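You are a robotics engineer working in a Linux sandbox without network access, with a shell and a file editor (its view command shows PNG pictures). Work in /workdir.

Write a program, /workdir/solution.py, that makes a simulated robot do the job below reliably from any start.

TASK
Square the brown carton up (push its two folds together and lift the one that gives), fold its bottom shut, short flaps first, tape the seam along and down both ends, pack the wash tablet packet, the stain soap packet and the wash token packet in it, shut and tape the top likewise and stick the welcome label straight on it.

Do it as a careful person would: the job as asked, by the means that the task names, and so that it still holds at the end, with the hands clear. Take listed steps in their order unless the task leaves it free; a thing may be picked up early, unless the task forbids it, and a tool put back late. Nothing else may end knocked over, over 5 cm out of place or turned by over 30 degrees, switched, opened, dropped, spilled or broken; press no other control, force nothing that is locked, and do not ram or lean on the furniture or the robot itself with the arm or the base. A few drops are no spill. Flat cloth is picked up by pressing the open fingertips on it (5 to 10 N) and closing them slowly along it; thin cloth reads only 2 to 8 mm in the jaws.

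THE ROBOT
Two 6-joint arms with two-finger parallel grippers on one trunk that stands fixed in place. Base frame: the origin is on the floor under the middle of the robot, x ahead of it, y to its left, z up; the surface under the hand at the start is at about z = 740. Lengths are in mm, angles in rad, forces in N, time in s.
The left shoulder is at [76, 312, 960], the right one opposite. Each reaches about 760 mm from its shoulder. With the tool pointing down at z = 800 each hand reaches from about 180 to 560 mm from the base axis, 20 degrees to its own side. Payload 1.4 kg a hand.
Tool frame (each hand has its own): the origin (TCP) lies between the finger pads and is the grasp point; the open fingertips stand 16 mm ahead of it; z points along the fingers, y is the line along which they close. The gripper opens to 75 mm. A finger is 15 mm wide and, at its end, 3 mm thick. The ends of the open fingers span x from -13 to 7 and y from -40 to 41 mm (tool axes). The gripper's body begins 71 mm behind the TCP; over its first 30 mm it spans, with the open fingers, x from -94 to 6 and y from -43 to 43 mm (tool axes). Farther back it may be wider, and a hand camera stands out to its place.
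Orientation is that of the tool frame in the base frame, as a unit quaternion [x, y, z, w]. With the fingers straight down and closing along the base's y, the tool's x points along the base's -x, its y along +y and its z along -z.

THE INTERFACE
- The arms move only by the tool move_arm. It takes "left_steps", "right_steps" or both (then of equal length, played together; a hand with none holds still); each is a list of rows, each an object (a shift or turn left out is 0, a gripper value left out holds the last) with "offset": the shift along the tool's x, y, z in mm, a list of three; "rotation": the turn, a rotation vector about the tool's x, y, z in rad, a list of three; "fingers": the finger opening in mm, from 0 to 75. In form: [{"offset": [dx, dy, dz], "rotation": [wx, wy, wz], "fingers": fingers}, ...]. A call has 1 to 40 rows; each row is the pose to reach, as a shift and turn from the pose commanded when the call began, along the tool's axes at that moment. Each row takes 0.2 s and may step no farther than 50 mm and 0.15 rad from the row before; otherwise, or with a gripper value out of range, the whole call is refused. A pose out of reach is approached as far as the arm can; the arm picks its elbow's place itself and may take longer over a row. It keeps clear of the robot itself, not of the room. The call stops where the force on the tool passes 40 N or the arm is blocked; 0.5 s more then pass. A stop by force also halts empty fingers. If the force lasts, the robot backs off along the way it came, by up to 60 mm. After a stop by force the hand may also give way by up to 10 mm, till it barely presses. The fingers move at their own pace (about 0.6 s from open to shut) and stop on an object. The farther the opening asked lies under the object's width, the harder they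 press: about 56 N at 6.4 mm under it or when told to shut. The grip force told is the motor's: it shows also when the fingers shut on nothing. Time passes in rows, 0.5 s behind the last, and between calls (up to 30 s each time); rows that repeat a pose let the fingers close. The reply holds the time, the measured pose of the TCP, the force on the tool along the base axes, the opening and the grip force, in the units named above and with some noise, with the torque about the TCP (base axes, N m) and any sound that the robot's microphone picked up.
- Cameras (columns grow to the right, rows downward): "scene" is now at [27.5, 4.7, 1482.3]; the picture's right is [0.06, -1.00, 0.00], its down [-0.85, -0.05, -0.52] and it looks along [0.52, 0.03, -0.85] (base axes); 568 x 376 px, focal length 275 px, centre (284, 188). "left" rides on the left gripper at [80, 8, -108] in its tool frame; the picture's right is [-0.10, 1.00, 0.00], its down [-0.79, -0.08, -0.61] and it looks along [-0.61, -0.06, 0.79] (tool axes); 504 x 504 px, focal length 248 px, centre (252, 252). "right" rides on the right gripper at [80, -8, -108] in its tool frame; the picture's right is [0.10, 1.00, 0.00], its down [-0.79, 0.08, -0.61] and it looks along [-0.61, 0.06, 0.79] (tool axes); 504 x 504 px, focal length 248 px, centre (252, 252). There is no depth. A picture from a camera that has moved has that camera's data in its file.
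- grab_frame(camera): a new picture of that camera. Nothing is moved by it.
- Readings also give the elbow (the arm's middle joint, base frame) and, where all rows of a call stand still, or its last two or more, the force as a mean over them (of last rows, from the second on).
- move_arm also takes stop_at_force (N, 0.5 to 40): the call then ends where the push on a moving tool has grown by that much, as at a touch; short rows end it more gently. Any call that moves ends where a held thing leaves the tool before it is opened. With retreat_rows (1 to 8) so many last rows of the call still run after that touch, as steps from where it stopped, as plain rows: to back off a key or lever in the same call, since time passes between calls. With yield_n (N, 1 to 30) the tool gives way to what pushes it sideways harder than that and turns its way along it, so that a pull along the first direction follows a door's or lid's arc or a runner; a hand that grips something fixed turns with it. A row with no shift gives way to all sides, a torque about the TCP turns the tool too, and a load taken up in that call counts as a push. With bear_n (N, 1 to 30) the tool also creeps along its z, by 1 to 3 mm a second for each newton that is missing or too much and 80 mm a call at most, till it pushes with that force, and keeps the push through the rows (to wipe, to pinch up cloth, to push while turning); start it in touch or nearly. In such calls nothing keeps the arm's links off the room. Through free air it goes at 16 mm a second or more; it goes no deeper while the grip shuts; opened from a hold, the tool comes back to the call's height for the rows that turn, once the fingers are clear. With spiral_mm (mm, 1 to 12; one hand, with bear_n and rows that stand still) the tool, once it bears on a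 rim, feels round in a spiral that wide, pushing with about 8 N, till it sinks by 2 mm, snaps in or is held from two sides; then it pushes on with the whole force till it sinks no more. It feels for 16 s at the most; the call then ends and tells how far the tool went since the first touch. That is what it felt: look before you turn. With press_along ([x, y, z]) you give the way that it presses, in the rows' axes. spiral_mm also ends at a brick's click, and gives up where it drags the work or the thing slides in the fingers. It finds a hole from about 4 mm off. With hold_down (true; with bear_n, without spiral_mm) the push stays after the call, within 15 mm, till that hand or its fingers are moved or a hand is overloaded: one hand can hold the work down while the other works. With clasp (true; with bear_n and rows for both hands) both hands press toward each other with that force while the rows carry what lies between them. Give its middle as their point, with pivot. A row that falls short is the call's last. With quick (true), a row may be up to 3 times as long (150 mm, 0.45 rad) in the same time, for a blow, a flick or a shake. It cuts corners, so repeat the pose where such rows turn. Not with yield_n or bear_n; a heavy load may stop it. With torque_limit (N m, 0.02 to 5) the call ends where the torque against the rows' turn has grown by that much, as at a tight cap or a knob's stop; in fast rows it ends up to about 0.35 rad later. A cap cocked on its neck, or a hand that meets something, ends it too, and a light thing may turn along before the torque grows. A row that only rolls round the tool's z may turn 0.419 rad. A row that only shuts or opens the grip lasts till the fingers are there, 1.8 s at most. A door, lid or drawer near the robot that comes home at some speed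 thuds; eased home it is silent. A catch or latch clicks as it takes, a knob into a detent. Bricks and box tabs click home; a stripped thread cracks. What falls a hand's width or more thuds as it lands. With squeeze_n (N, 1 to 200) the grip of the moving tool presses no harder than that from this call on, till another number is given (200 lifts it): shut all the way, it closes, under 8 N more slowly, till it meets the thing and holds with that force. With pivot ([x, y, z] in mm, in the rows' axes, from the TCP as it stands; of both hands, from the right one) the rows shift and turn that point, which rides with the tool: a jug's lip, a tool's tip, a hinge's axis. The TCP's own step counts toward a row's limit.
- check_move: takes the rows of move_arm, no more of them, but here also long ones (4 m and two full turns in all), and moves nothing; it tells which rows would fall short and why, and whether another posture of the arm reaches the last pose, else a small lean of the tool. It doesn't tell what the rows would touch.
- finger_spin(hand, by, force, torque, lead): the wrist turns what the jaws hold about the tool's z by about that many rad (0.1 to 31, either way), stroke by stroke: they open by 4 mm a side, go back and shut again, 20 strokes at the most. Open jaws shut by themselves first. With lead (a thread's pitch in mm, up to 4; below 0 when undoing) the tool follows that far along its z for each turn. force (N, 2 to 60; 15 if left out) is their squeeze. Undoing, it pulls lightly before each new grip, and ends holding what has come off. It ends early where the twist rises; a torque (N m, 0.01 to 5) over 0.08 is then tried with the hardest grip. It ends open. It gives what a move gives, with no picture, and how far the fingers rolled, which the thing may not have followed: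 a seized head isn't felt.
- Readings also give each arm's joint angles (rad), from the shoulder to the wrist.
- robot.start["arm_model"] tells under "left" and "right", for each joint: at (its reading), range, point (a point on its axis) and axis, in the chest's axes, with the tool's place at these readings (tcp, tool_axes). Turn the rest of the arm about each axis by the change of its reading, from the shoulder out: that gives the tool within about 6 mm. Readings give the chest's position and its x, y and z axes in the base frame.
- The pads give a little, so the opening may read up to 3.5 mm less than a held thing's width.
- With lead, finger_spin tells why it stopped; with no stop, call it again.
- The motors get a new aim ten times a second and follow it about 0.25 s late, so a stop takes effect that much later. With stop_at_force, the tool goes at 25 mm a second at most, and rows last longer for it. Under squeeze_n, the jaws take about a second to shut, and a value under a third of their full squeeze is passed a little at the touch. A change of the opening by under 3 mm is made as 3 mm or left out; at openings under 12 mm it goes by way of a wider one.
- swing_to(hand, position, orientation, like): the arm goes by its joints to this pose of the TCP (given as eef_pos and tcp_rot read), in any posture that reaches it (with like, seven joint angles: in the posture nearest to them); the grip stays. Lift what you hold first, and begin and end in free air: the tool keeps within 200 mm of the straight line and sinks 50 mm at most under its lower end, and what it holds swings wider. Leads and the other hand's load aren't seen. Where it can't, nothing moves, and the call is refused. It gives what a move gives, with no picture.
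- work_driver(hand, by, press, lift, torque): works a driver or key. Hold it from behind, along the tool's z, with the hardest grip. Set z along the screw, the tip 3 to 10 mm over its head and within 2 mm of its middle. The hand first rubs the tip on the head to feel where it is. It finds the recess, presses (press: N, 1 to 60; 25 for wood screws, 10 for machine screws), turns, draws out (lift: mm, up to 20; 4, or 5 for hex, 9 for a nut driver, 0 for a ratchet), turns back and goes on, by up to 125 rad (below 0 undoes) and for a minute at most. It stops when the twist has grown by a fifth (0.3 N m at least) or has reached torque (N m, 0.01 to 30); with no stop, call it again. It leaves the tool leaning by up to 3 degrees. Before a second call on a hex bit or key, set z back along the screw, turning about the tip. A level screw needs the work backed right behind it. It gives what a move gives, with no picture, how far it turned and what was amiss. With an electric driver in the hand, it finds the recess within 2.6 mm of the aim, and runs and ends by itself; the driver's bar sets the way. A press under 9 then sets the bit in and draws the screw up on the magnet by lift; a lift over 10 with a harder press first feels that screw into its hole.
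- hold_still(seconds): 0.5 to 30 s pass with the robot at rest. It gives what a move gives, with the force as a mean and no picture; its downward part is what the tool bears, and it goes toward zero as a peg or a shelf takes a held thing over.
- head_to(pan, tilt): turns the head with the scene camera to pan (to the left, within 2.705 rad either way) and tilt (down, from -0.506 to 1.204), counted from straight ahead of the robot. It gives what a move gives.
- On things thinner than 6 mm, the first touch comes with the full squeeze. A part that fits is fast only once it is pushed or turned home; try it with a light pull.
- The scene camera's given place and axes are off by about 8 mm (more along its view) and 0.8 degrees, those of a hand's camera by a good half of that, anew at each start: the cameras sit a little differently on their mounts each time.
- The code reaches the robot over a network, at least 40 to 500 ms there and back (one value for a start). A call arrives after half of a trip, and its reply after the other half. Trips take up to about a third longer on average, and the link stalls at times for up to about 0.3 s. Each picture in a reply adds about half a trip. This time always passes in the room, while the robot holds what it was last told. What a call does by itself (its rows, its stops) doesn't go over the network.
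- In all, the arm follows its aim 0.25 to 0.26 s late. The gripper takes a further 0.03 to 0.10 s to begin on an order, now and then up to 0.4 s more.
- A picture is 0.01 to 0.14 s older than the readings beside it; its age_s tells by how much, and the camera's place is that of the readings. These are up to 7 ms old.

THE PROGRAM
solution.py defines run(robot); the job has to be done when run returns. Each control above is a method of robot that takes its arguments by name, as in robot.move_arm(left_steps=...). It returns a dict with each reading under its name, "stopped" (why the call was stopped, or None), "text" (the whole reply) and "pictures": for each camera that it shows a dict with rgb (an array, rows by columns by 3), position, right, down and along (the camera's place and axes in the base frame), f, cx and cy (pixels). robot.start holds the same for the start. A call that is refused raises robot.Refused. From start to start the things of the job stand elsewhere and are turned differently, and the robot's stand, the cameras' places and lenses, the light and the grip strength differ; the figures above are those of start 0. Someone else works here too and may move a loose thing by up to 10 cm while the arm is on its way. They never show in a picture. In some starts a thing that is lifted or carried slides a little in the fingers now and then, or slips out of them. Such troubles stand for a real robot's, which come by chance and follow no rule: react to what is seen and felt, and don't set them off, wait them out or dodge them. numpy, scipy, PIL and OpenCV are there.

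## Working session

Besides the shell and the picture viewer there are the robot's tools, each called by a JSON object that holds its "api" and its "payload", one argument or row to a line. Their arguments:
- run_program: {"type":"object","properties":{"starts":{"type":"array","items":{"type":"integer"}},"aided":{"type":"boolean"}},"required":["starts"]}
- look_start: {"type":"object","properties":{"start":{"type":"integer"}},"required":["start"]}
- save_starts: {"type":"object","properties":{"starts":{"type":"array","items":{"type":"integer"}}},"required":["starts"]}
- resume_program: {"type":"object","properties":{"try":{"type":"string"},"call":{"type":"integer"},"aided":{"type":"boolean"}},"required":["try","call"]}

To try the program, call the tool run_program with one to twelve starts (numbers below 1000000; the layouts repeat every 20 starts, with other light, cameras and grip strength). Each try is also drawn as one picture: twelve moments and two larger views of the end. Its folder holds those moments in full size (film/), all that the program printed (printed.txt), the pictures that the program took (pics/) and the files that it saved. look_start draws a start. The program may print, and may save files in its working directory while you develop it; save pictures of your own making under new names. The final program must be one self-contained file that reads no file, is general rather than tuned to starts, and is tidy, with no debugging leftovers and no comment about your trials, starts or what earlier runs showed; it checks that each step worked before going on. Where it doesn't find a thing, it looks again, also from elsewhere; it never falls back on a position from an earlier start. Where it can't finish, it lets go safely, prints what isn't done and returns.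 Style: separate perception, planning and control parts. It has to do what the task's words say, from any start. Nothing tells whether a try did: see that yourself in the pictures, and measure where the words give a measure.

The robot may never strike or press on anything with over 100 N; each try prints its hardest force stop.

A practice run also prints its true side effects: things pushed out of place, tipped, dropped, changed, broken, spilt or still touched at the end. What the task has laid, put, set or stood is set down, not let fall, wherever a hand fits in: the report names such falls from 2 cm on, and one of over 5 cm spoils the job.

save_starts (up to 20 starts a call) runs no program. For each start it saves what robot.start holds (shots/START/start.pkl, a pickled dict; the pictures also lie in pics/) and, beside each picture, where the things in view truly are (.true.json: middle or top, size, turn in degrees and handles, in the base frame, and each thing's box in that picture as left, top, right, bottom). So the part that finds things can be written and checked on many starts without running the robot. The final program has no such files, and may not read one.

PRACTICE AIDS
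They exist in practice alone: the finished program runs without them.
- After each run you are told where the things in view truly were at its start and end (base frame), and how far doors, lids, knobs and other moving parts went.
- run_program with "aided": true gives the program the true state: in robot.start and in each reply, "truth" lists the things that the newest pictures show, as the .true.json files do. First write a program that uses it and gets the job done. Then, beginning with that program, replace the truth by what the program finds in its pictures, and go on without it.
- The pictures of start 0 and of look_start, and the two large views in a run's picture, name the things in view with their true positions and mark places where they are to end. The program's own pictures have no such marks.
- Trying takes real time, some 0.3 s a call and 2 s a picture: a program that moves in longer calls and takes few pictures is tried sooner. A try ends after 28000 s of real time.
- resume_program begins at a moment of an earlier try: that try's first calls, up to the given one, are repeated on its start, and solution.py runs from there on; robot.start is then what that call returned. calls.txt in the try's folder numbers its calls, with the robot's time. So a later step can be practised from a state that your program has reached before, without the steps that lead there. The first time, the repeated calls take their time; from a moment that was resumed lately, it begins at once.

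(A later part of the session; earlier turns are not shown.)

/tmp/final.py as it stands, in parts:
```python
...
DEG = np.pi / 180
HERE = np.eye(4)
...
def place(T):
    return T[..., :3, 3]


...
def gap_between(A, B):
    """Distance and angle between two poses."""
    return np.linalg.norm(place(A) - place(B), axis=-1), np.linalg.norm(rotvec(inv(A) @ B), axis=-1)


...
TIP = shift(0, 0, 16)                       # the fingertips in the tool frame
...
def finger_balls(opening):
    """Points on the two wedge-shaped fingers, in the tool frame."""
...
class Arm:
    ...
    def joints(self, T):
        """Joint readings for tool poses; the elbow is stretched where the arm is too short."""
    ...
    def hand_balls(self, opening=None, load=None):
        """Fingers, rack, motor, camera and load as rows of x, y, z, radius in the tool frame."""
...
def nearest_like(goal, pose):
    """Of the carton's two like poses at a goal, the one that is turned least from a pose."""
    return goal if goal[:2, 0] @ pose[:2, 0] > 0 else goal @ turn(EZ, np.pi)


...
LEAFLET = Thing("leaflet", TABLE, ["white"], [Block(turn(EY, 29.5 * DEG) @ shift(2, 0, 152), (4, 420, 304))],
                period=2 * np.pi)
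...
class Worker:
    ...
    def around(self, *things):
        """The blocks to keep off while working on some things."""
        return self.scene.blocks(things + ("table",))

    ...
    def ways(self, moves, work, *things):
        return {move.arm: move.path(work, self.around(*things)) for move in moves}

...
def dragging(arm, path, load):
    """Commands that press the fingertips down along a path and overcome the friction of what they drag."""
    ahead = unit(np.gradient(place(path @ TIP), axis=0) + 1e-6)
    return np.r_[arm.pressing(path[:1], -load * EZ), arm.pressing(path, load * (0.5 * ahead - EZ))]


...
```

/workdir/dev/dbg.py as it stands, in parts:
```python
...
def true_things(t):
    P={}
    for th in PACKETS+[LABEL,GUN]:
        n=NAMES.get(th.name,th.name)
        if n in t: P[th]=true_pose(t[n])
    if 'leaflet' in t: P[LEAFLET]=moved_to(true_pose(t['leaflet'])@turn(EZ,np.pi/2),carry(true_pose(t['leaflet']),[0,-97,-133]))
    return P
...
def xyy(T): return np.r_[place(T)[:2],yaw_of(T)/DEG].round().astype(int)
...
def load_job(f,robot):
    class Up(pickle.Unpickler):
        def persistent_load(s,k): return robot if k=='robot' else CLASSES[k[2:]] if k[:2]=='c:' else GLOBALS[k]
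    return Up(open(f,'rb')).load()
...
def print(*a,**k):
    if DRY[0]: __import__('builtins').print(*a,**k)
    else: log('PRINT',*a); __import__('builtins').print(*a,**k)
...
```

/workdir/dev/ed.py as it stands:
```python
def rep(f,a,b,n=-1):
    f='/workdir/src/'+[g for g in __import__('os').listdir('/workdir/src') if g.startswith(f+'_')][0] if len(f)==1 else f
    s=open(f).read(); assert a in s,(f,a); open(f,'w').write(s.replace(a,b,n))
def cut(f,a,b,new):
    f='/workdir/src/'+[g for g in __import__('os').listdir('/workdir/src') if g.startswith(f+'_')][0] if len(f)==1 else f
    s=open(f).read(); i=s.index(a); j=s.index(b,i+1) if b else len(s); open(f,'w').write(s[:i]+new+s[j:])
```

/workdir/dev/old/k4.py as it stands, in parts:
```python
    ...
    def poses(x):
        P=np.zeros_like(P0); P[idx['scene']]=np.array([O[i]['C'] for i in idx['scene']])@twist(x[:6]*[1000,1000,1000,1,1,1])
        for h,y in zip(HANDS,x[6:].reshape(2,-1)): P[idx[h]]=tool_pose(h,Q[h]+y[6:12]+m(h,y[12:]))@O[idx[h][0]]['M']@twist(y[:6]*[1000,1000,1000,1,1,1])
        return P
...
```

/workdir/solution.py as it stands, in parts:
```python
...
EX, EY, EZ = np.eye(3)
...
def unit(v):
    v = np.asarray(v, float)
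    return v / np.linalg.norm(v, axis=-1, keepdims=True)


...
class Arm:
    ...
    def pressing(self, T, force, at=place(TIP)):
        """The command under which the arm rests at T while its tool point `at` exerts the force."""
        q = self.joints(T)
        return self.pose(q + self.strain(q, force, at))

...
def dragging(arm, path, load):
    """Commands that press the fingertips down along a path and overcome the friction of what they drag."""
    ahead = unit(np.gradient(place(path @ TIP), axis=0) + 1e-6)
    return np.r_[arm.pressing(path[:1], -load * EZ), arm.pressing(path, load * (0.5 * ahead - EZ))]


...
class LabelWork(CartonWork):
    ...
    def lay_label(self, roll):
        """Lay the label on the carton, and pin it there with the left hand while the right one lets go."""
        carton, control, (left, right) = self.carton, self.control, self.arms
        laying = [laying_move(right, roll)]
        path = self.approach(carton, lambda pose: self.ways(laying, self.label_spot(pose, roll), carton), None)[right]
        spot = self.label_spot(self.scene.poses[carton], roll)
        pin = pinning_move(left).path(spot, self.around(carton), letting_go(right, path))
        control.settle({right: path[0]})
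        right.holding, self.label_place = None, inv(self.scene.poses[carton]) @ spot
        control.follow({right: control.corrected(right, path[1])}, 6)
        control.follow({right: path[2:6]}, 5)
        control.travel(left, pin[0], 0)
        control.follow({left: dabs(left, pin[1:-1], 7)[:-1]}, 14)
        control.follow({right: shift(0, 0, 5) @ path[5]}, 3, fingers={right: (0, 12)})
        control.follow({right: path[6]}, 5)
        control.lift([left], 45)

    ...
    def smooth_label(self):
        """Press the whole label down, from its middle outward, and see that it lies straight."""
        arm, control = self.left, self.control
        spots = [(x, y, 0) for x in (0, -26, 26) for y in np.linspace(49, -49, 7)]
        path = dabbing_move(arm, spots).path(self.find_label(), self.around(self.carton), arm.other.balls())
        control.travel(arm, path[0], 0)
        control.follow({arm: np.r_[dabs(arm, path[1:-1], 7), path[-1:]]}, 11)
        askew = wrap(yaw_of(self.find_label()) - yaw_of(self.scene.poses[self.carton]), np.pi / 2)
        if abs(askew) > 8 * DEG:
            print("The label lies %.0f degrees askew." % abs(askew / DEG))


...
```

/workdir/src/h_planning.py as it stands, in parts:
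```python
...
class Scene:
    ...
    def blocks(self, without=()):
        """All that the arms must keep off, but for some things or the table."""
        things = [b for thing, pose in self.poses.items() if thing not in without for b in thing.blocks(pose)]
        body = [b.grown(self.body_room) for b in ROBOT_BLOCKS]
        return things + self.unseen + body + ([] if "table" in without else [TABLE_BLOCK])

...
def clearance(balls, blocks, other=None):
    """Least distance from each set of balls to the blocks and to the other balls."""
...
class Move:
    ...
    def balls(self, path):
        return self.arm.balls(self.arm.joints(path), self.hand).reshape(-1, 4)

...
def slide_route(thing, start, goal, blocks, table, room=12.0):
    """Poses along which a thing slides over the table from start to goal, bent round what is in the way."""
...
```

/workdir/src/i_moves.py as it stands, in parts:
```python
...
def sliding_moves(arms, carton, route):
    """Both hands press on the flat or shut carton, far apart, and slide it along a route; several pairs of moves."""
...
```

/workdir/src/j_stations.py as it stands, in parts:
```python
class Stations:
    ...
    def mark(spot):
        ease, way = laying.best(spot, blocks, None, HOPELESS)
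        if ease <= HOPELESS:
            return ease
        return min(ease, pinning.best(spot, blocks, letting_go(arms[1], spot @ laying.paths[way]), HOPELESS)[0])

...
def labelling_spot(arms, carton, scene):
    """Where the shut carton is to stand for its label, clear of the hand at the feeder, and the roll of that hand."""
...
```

```bash
cd /workdir/src; cat n_stroke.py u_tape.py; sed -n '1,/^def packet_grips/p' i_moves.py | grep -n "^def \|^class " 
```

```text
class Stroke:
    """Leads the tape gun's roller round the carton; its touches correct the lane, and the tape's sounds are counted."""

    def __init__(self, control, lane):
        self.control, self.arm, self.lane = control, control.right, lane
        self.roller = Contact(self.arm, carry(inv(self.arm.grip), ROLLER))
        self.first_sound = len(control.sounds)

    def pose(self, along, up, slope):
        return self.lane @ gun_in_lane(along, up, slope) @ self.arm.grip

    def at(self):
        return carry(inv(self.lane), self.roller.at())

    def heard(self, sound):
        return " ".join(self.control.sounds[self.first_sound:]).count(sound)

    def roll(self, along, up, slope, push=(0, 0), feel=10.0, gain=0.6):
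        """Lead the roller to a place; where it pushes, it keeps to the surface that it has met."""
        goal, force = np.array([along, 0.0, up]), np.array([push[0], 0.0, push[1]])
        normal = unit(force + 1e-9) * np.any(force)
        goal += normal * np.clip((self.at() - goal) @ normal, -feel, feel)
        command = self.roller.command(self.pose(goal[0], goal[2], slope), self.lane[:3, :3] @ force)
        self.control.follow({self.arm: command}, 6)
        self.roller.learn(gain)
        if (self.at() - [along, 0, up]) @ normal > 22:
            raise Trouble("the carton gave way under the tape gun")

    def stick(self, along, up, slope, way):
        """Press the roller on an end wall until the tape is heard to stick. Returns the push to go on with."""
        before = self.heard("rip")
        self.roll(along, up, slope, (2.5 * way, 0), feel=0)
        for force in (4, 5, 6, 7):
            self.roll(along, up, slope, (force * way, 0))
            if self.heard("rip") > before:
                break
        return max(ROLLING_FORCE, force + 0.5) * way, 0

    def up_far_end(self):
        for _ in range(2):
            self.roll(-END - 20, -START_DEPTH, 95)
        push = self.stick(-END, -START_DEPTH, 95, 1)
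        self.lane = self.lane @ shift(np.clip(self.at()[0] + END - 1, -15, 15), 0, 0)
        for up, slope in ((-22, 94), (-13, 92), (-5, 91)):
            self.roll(-END, up, slope, push)
        self.roll(-END, -2, 90)
        for _ in range(3):
            self.roll(-END + 2, 17, 90)
            if self.at()[2] > 13:
                break
        for _ in range(4):
            self.roll(-102, 15, 88, (0, -1), feel=0, gain=0.8)
            if self.at()[0] > -107:
                break
        for force in (ROLLING_FORCE, 9):
            self.roll(-102, 12, 88, (0, -force))

    def down_near_end(self):
        self.lane = self.lane @ shift(0, 0, np.clip(self.at()[2] + 1 - ROLLER_RADIUS, -10, 10))
        self.roll(END - 12, 13, 40, gain=0.3)
        self.roll(END + 4, 6, 39, gain=0.5)
        for _ in range(4):
            self.roll(END + 7, -14, 38, gain=0.7)
            if self.at()[2] < -9:
                break
        push = self.stick(END, -13, 38, -1)
        for up in (-23, -33, -CUT_DEPTH, -CUT_DEPTH):
            self.roll(END, up, 38, push)

    def cut(self):
        """Tip the gun against the near end until its blade is heard to cut, and take it away."""
        before = self.heard("snap")
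        for slope in range(44, 75, 6):
            self.roll(END, -CUT_DEPTH, slope, (-ROLLING_FORCE, 0))
            if self.heard("snap") > before:
                break
        self.roll(END + 30, -38, 55)


class TapeWork(CartonWork):
    """Taping a seam."""

    def tape_seam(self):
        """Tape the upper seam; a second strip goes over one that was heard to fail."""
        carton = self.carton
        if not self.right.holding:
            self.fold_shut()
            self.fetch_gun()
        try:
            sound = self.lay_strip() or self.lay_strip()
            self.put_back(self.right)
            self.eyes.locate(carton)
            if not seam_taped(self.eyes.views, self.scene.poses[carton] @ carton.middle()):
                raise Trouble("the tape does not cover the seam")
        except Trouble:
            carton.expect(long=(65, 25))
            raise
        if not sound:
            raise Trouble("the tape does not reach down both ends in one piece")

    def fetch_gun(self):
        """Take the gun in the grip for taping; it has to be turned round on the table for that."""
        arm, scene = self.right, self.scene
        if self.mark([wielding_move(arm)], scene.poses[GUN], GUN) < -0.5:
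            getting_there = functools.partial(self.carrying_mark, arm, GUN)
            self.carry_low(arm, GUN, regrip_spot(arm, scene, self.stations.taken, getting_there))
            self.eyes.confirm(GUN, [arm])
        path = self.approach(GUN, lambda pose: self.ways([wielding_move(arm)], pose, GUN), GUN.opening)[arm]
        self.take(arm, GUN, path[1])
        self.eyes.note_grip(arm)
        self.control.follow({arm: path[0]}, 10)

    def return_gun(self):
        home = self.taken_from[GUN][0]
        for _ in range(3):
            if np.less(gap_between(self.scene.poses[GUN], home), (15, 0.15)).all():
                return
            self.carry_low(self.right, GUN, home)
            self.eyes.confirm(GUN, [self.right])
        raise Trouble("the tape gun is not back in its place")

    def hold_flaps_down(self):
        """Press both long flaps flat with the left hand's fingers astride the seam."""
        carton, control, arm = self.carton, self.control, self.left
        astride = taping_moves(self.arms)[1]
        path = self.approach_carton([astride], facing_ahead, OPEN)[arm]
        fingers = Contact(arm)
        control.settle({arm: path[0]}, 3)
        control.follow({arm: shift(0, 0, 35) @ path[1]}, 10)
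        control.follow({arm: fingers.command(shift(0, 0, 15) @ path[1], -8 * EZ)}, 6, fingers={arm: (OPEN, 50)})
        for force in (12, 12, HOLDING_FORCE):
            fingers.learn()
            control.follow({arm: fingers.command(path[1], -force * EZ)}, 6)
        carton.expect(long=(89, 2))
        self.eyes.glance(carton, [arm])

    def shift_hold(self, move):
        """Take the left hand to another hold on the carton while the roller holds it."""
        control, left = self.control, self.left
        path = move.path(facing_ahead(self.scene.poses[self.carton]) @ self.carton.middle(), self.around(self.carton))
        control.lift([left], 40)
        control.travel(left, path[0], 0, step=25)
        control.follow({left: path[1]}, 10)
        control.follow({left: left.pressing(path[1], -move.push * EZ)}, 8)

    def check_grip(self):
        """Allow for a little sliding of the gun in the fingers; after more, it has to be laid down and taken anew."""
        arm, meant = self.right, self.right.grip
        self.eyes.gauge_grip(arm)
        if gap_between(meant, arm.grip)[1] > 11 * DEG:
            if arm.margin(hovering(self.taken_from[GUN][-1] @ arm.grip[None], 70)).min() < 0.1:
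                arm.grip = blend(meant, arm.grip, 0.3)
            raise Trouble("the tape gun has slid in the fingers")

    def lay_strip(self):
        """Lay a strip up the far end, along the seam and down the near end, and cut it. True if it sounded right."""
        carton, control, (left, right) = self.carton, self.control, self.arms
        self.hold_flaps_down()
        lane = facing_ahead(self.scene.poses[carton]) @ carton.middle() @ LANE
        beside, behind = taping_moves(self.arms)[2:]
        control.travel(right, lane @ gun_in_lane(*STROKE[0]) @ right.grip, step=25)
        self.check_grip()
        stroke = Stroke(control, lane)
        for _ in range(2):
            stroke.roll(*STROKE[0])
        stroke.up_far_end()
        if not stroke.heard("rip"):
            raise Trouble("the tape does not stick")
        self.shift_hold(beside)
        for along in np.linspace(-90, 106, 12):
            stroke.roll(*on_top(along), (0, -ROLLING_FORCE))
        self.shift_hold(behind)
        along_top = stroke.heard("rip")
        stroke.down_near_end()
        sound = stroke.heard("rip") > along_top and not stroke.heard("snap")
        stroke.cut()
        control.lift([left], 50)
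        control.travel(left, rest_pose(left))
        return sound

11:def grid(*axes):
16:def flat_grid(*axes):
21:def reaching(arm, x, y, z, lean=0.0, pitch=0.0, roll=0.0):
31:def hovering(paths, first=60.0, last=None):
37:def packet_grips(packet, tilts, leans=(0,), alongs=(0,), depth=22.0):
```

```bash
cd /workdir/dev; grep -n -B8 -A8 "force on the tool passed" ../runs/120_start100/log.txt | cut -c1-170; sed -n '/^def sliding_moves/,/^def squaring/p' ../src/i_moves.py; ls ../runs/120_start100/ | grep ck_1; ls ../runs/120_start100/pics | grep png | tail -32 | tr '\n' ' '
```

```text
1212-   #729 t1287 r [ 382 -567  750] lag [ 18  28 -35] F [-2  2 -3] w 21.8 m0.37
1213-      held err [ 4.9  3.4 -0.2] yaw 38.0 tilt 1
1214-   #730 t1288 r [ 384 -569  756] lag [ 13  27 -37] F [ 2 -4 -5] w 21.8 m0.36
1215-      held err [ 4.2  3.4 -2.2] yaw 38.0 tilt 1
1216-   #731 t1290 r [ 385 -570  750] lag [ 15  25 -31] F [-3  3 -3] w 21.8 m0.37
1217-      held err [3.7 3.4 0.2] yaw 38.0 tilt 1
1218-   #732 t1293 r [ 404 -555  742] lag [15 12 -1] F [-6 -4 15] w 21.8 m0.34
1219-   #733 t1294 r [ 406 -556  740] lag [18 11 -3] F [-1  3  1] w 39.1 m0.34
1220:   HALT stopped in row 1 (right hand): the force on the tool passed its limit at 40 N (the readings are from after the stop); the commanded pose is now the measured 
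1221-   #734 t1296 r [ 405 -552  806] lag [-1  4 -5] F [ 1  0 -1] w 34.9 m0.33
1222-SEE #736 tape gun 1.83 [ 436 -507   36] err [-5.3 -5.  -0. ]
1223-   #737 t1301 l [ 301  303 1034] lag [ 2  4 20] F [0 2 2] w 19.9 m0.08
1224-      box [462  94 -21] z792 tilt0 up0 W87 BT=90 FT=90 LT=97 RT=92
1225-   #738 t1306 r [ 314 -302 1006] lag [ 0  0 -2] F [ 0 -1 -1] w 34.9 m0.30
1226-SEE #741 carton 1.91 [458  89 159] [87 84 98 73 94] err [-3.7 -5.  -0.5] z792 W87 BB=90 BT=90 FT=90 LT=97 RT=92
1227-STEP fetch_gun
1228-   #743 t1316 r [ 406 -545  817] lag [1 5 0] F [ 2 -1  1] w 59.8 m0.27
def sliding_moves(arms, carton, route):
    """Both hands press on the flat or shut carton, far apart, and slide it along a route; several pairs of moves."""
    if carton.flat():
        places, rim, height = [(150, 0), (140, 85), (140, -85), (0, 100), (70, 100), (-70, 100)], (165, 108), 10
    else:
        places, rim, height = [(90, 55), (90, -55), (45, 58), (-45, 58)], (100, 65), ON_BOTTOM + LONG_HINGE + 2
    pairs, middle = [], inv(route[len(route) // 2])
    for spot, back in itertools.product(places, (0, 50, -50)):
        spots = np.array([spot + (0,), np.negative(spot + (0,))]) - back * middle[:3, 0] + height * EZ
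        spots = spots[np.argsort(-spots @ middle[:3, 1])]
        if (np.abs(spots[:, :2]) < rim).all() and (spots[0] - spots[1]) @ middle[:3, 1] > 1.4 * rim[1]:
            pitch, lean = grid([-5, 10, 25, 40], [0, 15, 30] if carton.flat() else [15, 30])
            pairs.append([Move(arm, hovering(shift(carry(route, spot)) @ reaching(arm, 0, 0, 0, lean, pitch), 50, 50),
                               (np.abs(pitch - 5) + lean)[:, 0] / 200 + (170 - np.linalg.norm(spots[0] - spots[1]) / 2) / 100)
                          for arm, spot in zip(arms, spots)])
    return pairs


def squaring_angles(corner):
ck_1-find_49.pkl
ck_10-pack_562.pkl
ck_11-fold_657.pkl
ck_12-tape_833.pkl
ck_13-put_850.pkl
ck_14-stick_920.pkl
861_scene.png 862_right.png 865_scene.png 866_left.png 867_right.png 869_scene.png 871_scene.png 872_right.png 883_scene.png 884_right.png 886_scene.png 890_scene.png 891_left.png 892_right.png 902_scene.png 903_left.png 904_right.png 905_scene.png 907_scene.png 908_right.png 910_right.png 915_right.png 925_scene.png 928_scene.png 929_right.png 940_scene.png 941_left.png 942_right.png 952_scene.png 953_left.png 954_right.png 958_scene.png 
```

```bash
cd /workdir/dev; cat > t_sl.py <<'E'
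from base import *
job=load_job('/workdir/runs/120_start100/ck_13-put_850.pkl',None)[0]; c=job.control; sc=job.scene; carton=job.carton
spot,roll=labelling_spot(job.arms,carton,sc); pose=sc.poses[carton]; goal=nearest_like(spot,pose)
print(xyy(pose),xyy(goal),'leaflet',xyy(sc.poses[LEAFLET]),'true',xyy(true_things(load_job('/workdir/runs/120_start100/ck_13-put_850.pkl',None)[2])[LEAFLET]))
route=slide_route(carton,pose,goal,job.around(carton),sc.table)
route=route[:max(3,np.searchsorted(np.maximum.accumulate(gap_between(pose,route)[1]),50*DEG))]
moves=max(sliding_moves(job.arms,carton,route),key=lambda pair: job.mark(pair,HERE,carton)); print(job.mark(moves,HERE,carton))
paths=job.ways(moves,HERE,carton)
for arm,p in paths.items():
    L=LEAFLET.blocks(sc.poses[LEAFLET])
    print(arm.name,place(p@TIP).round()[[1,4,7,-2]].tolist(),p[1][:3,2].round(2).tolist())
    print(' leaflet gap',clearance(arm.balls(arm.joints(p),arm.hand_balls(0)),L).round())
    print(' commanded  ',clearance(arm.balls(arm.joints(dragging(arm,p[1:-1],9)),arm.hand_balls(0)),L).round())
    print(' carton     ',np.array([clearance(arm.balls(arm.joints(q),arm.hand_balls(0))[len(finger_balls(0)):],carton.blocks(r)) for q,r in zip(p[1:-1],route)]).round())
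E
python3 t_sl.py; python3 -c "
import cv2,numpy as np
d='/workdir/runs/120_start100/pics/'
I=[cv2.resize(cv2.imread(d+f)[0:300,100:450],(588,504)) if 'scene' in f else cv2.imread(d+f) for f in ('890_scene.png','891_left.png','892_right.png')]
cv2.imwrite('/tmp/a.png',np.hstack(I))"
```

```text
[460  90 159] [ 458   90 -165] leaflet [704  70  -1] true [704  79  -1]
0.10475115548644931
left [[564.0, 109.0, 845.0], [559.0, 125.0, 845.0], [552.0, 140.0, 845.0], [531.0, 166.0, 845.0]] [0.62, -0.26, -0.74]
 leaflet gap [195. 171. 172. 174. 175. 177. 179. 182. 184. 187. 190. 194. 197. 200. 200.]
 commanded   [200. 200. 200. 200. 200. 200. 200. 200. 200. 200. 200. 200. 200. 200.]
 carton      [22. 22. 23. 23. 23. 24. 26. 29. 32. 37. 41. 45. 46.]
right [[357.0, 71.0, 845.0], [360.0, 55.0, 845.0], [366.0, 40.0, 845.0], [385.0, 14.0, 845.0]] [0.17, 0.26, -0.95]
 leaflet gap [200. 200. 200. 200. 200. 200. 200. 200. 200. 200. 200. 200. 200. 200. 200.]
 commanded   [200. 200. 200. 200. 200. 200. 200. 200. 200. 200. 200. 200. 200. 200.]
 carton      [54. 54. 54. 54. 54. 54. 54. 54. 54. 54. 54. 54. 53.]
```

View /tmp/a.png

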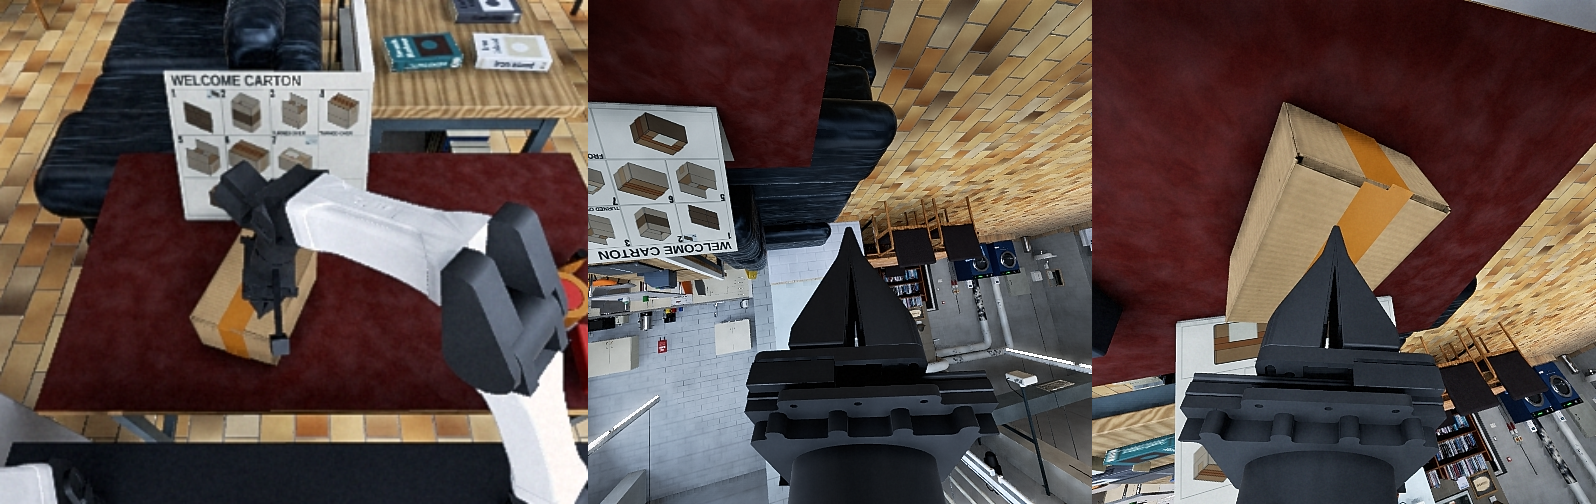

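```bash
cd /workdir/dev; python3 - <<'E'
from ed import *
rep('r','''    ahead = unit(np.gradient(place(path @ TIP), axis=0) + 1e-6)
''','''    ahead = unit(np.gradient(place(path @ TIP), axis=0) + 1e-6)
    load *= min(1, 65 / gap_between(arm.pressing(path, load * (0.5 * ahead - EZ)), path)[0].max())     # or the robot halts
''')
rep('v','''7)[:-1]}, 14)''','''7)[:-1]}, 8)''')
rep('v','''path[-1:]]}, 11)''','''path[-1:]]}, 8)''')
E
cat >> t_sl.py <<'E'
for arm,p in paths.items():
    p=p[1:-1]; ahead = unit(np.gradient(place(p @ TIP), axis=0) + 1e-6)
    print(arm.name, gap_between(arm.pressing(p, 9 * (0.5 * ahead - EZ)), p)[0].max(), gap_between(dragging(arm,p,9)[1:],p)[0].max())
E
python3 t_sl.py | tail -2; python3 tidy.py; python3 lint.py ../solution.py
```

```text
left 98.23567610620807 65.70664322643492
right 66.47800158616027 65.04654383084393
3058 lines; left long:
unused outline {'change'}
unused reshape {'change'}
unused carry_low {'pose'}
unused drag_packet {'pose'}
never used run
['    r, g, b = np.moveaxis(np.log(rgb + 12), -1, 0)', '    return np.dstack([tone(rgb), 0.6 * np.log(np.maximum(rgb[..., 0] - rgb[..., 1], 0) + 12)])', 'def flat_or_open(views, table, behind, last):']
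```

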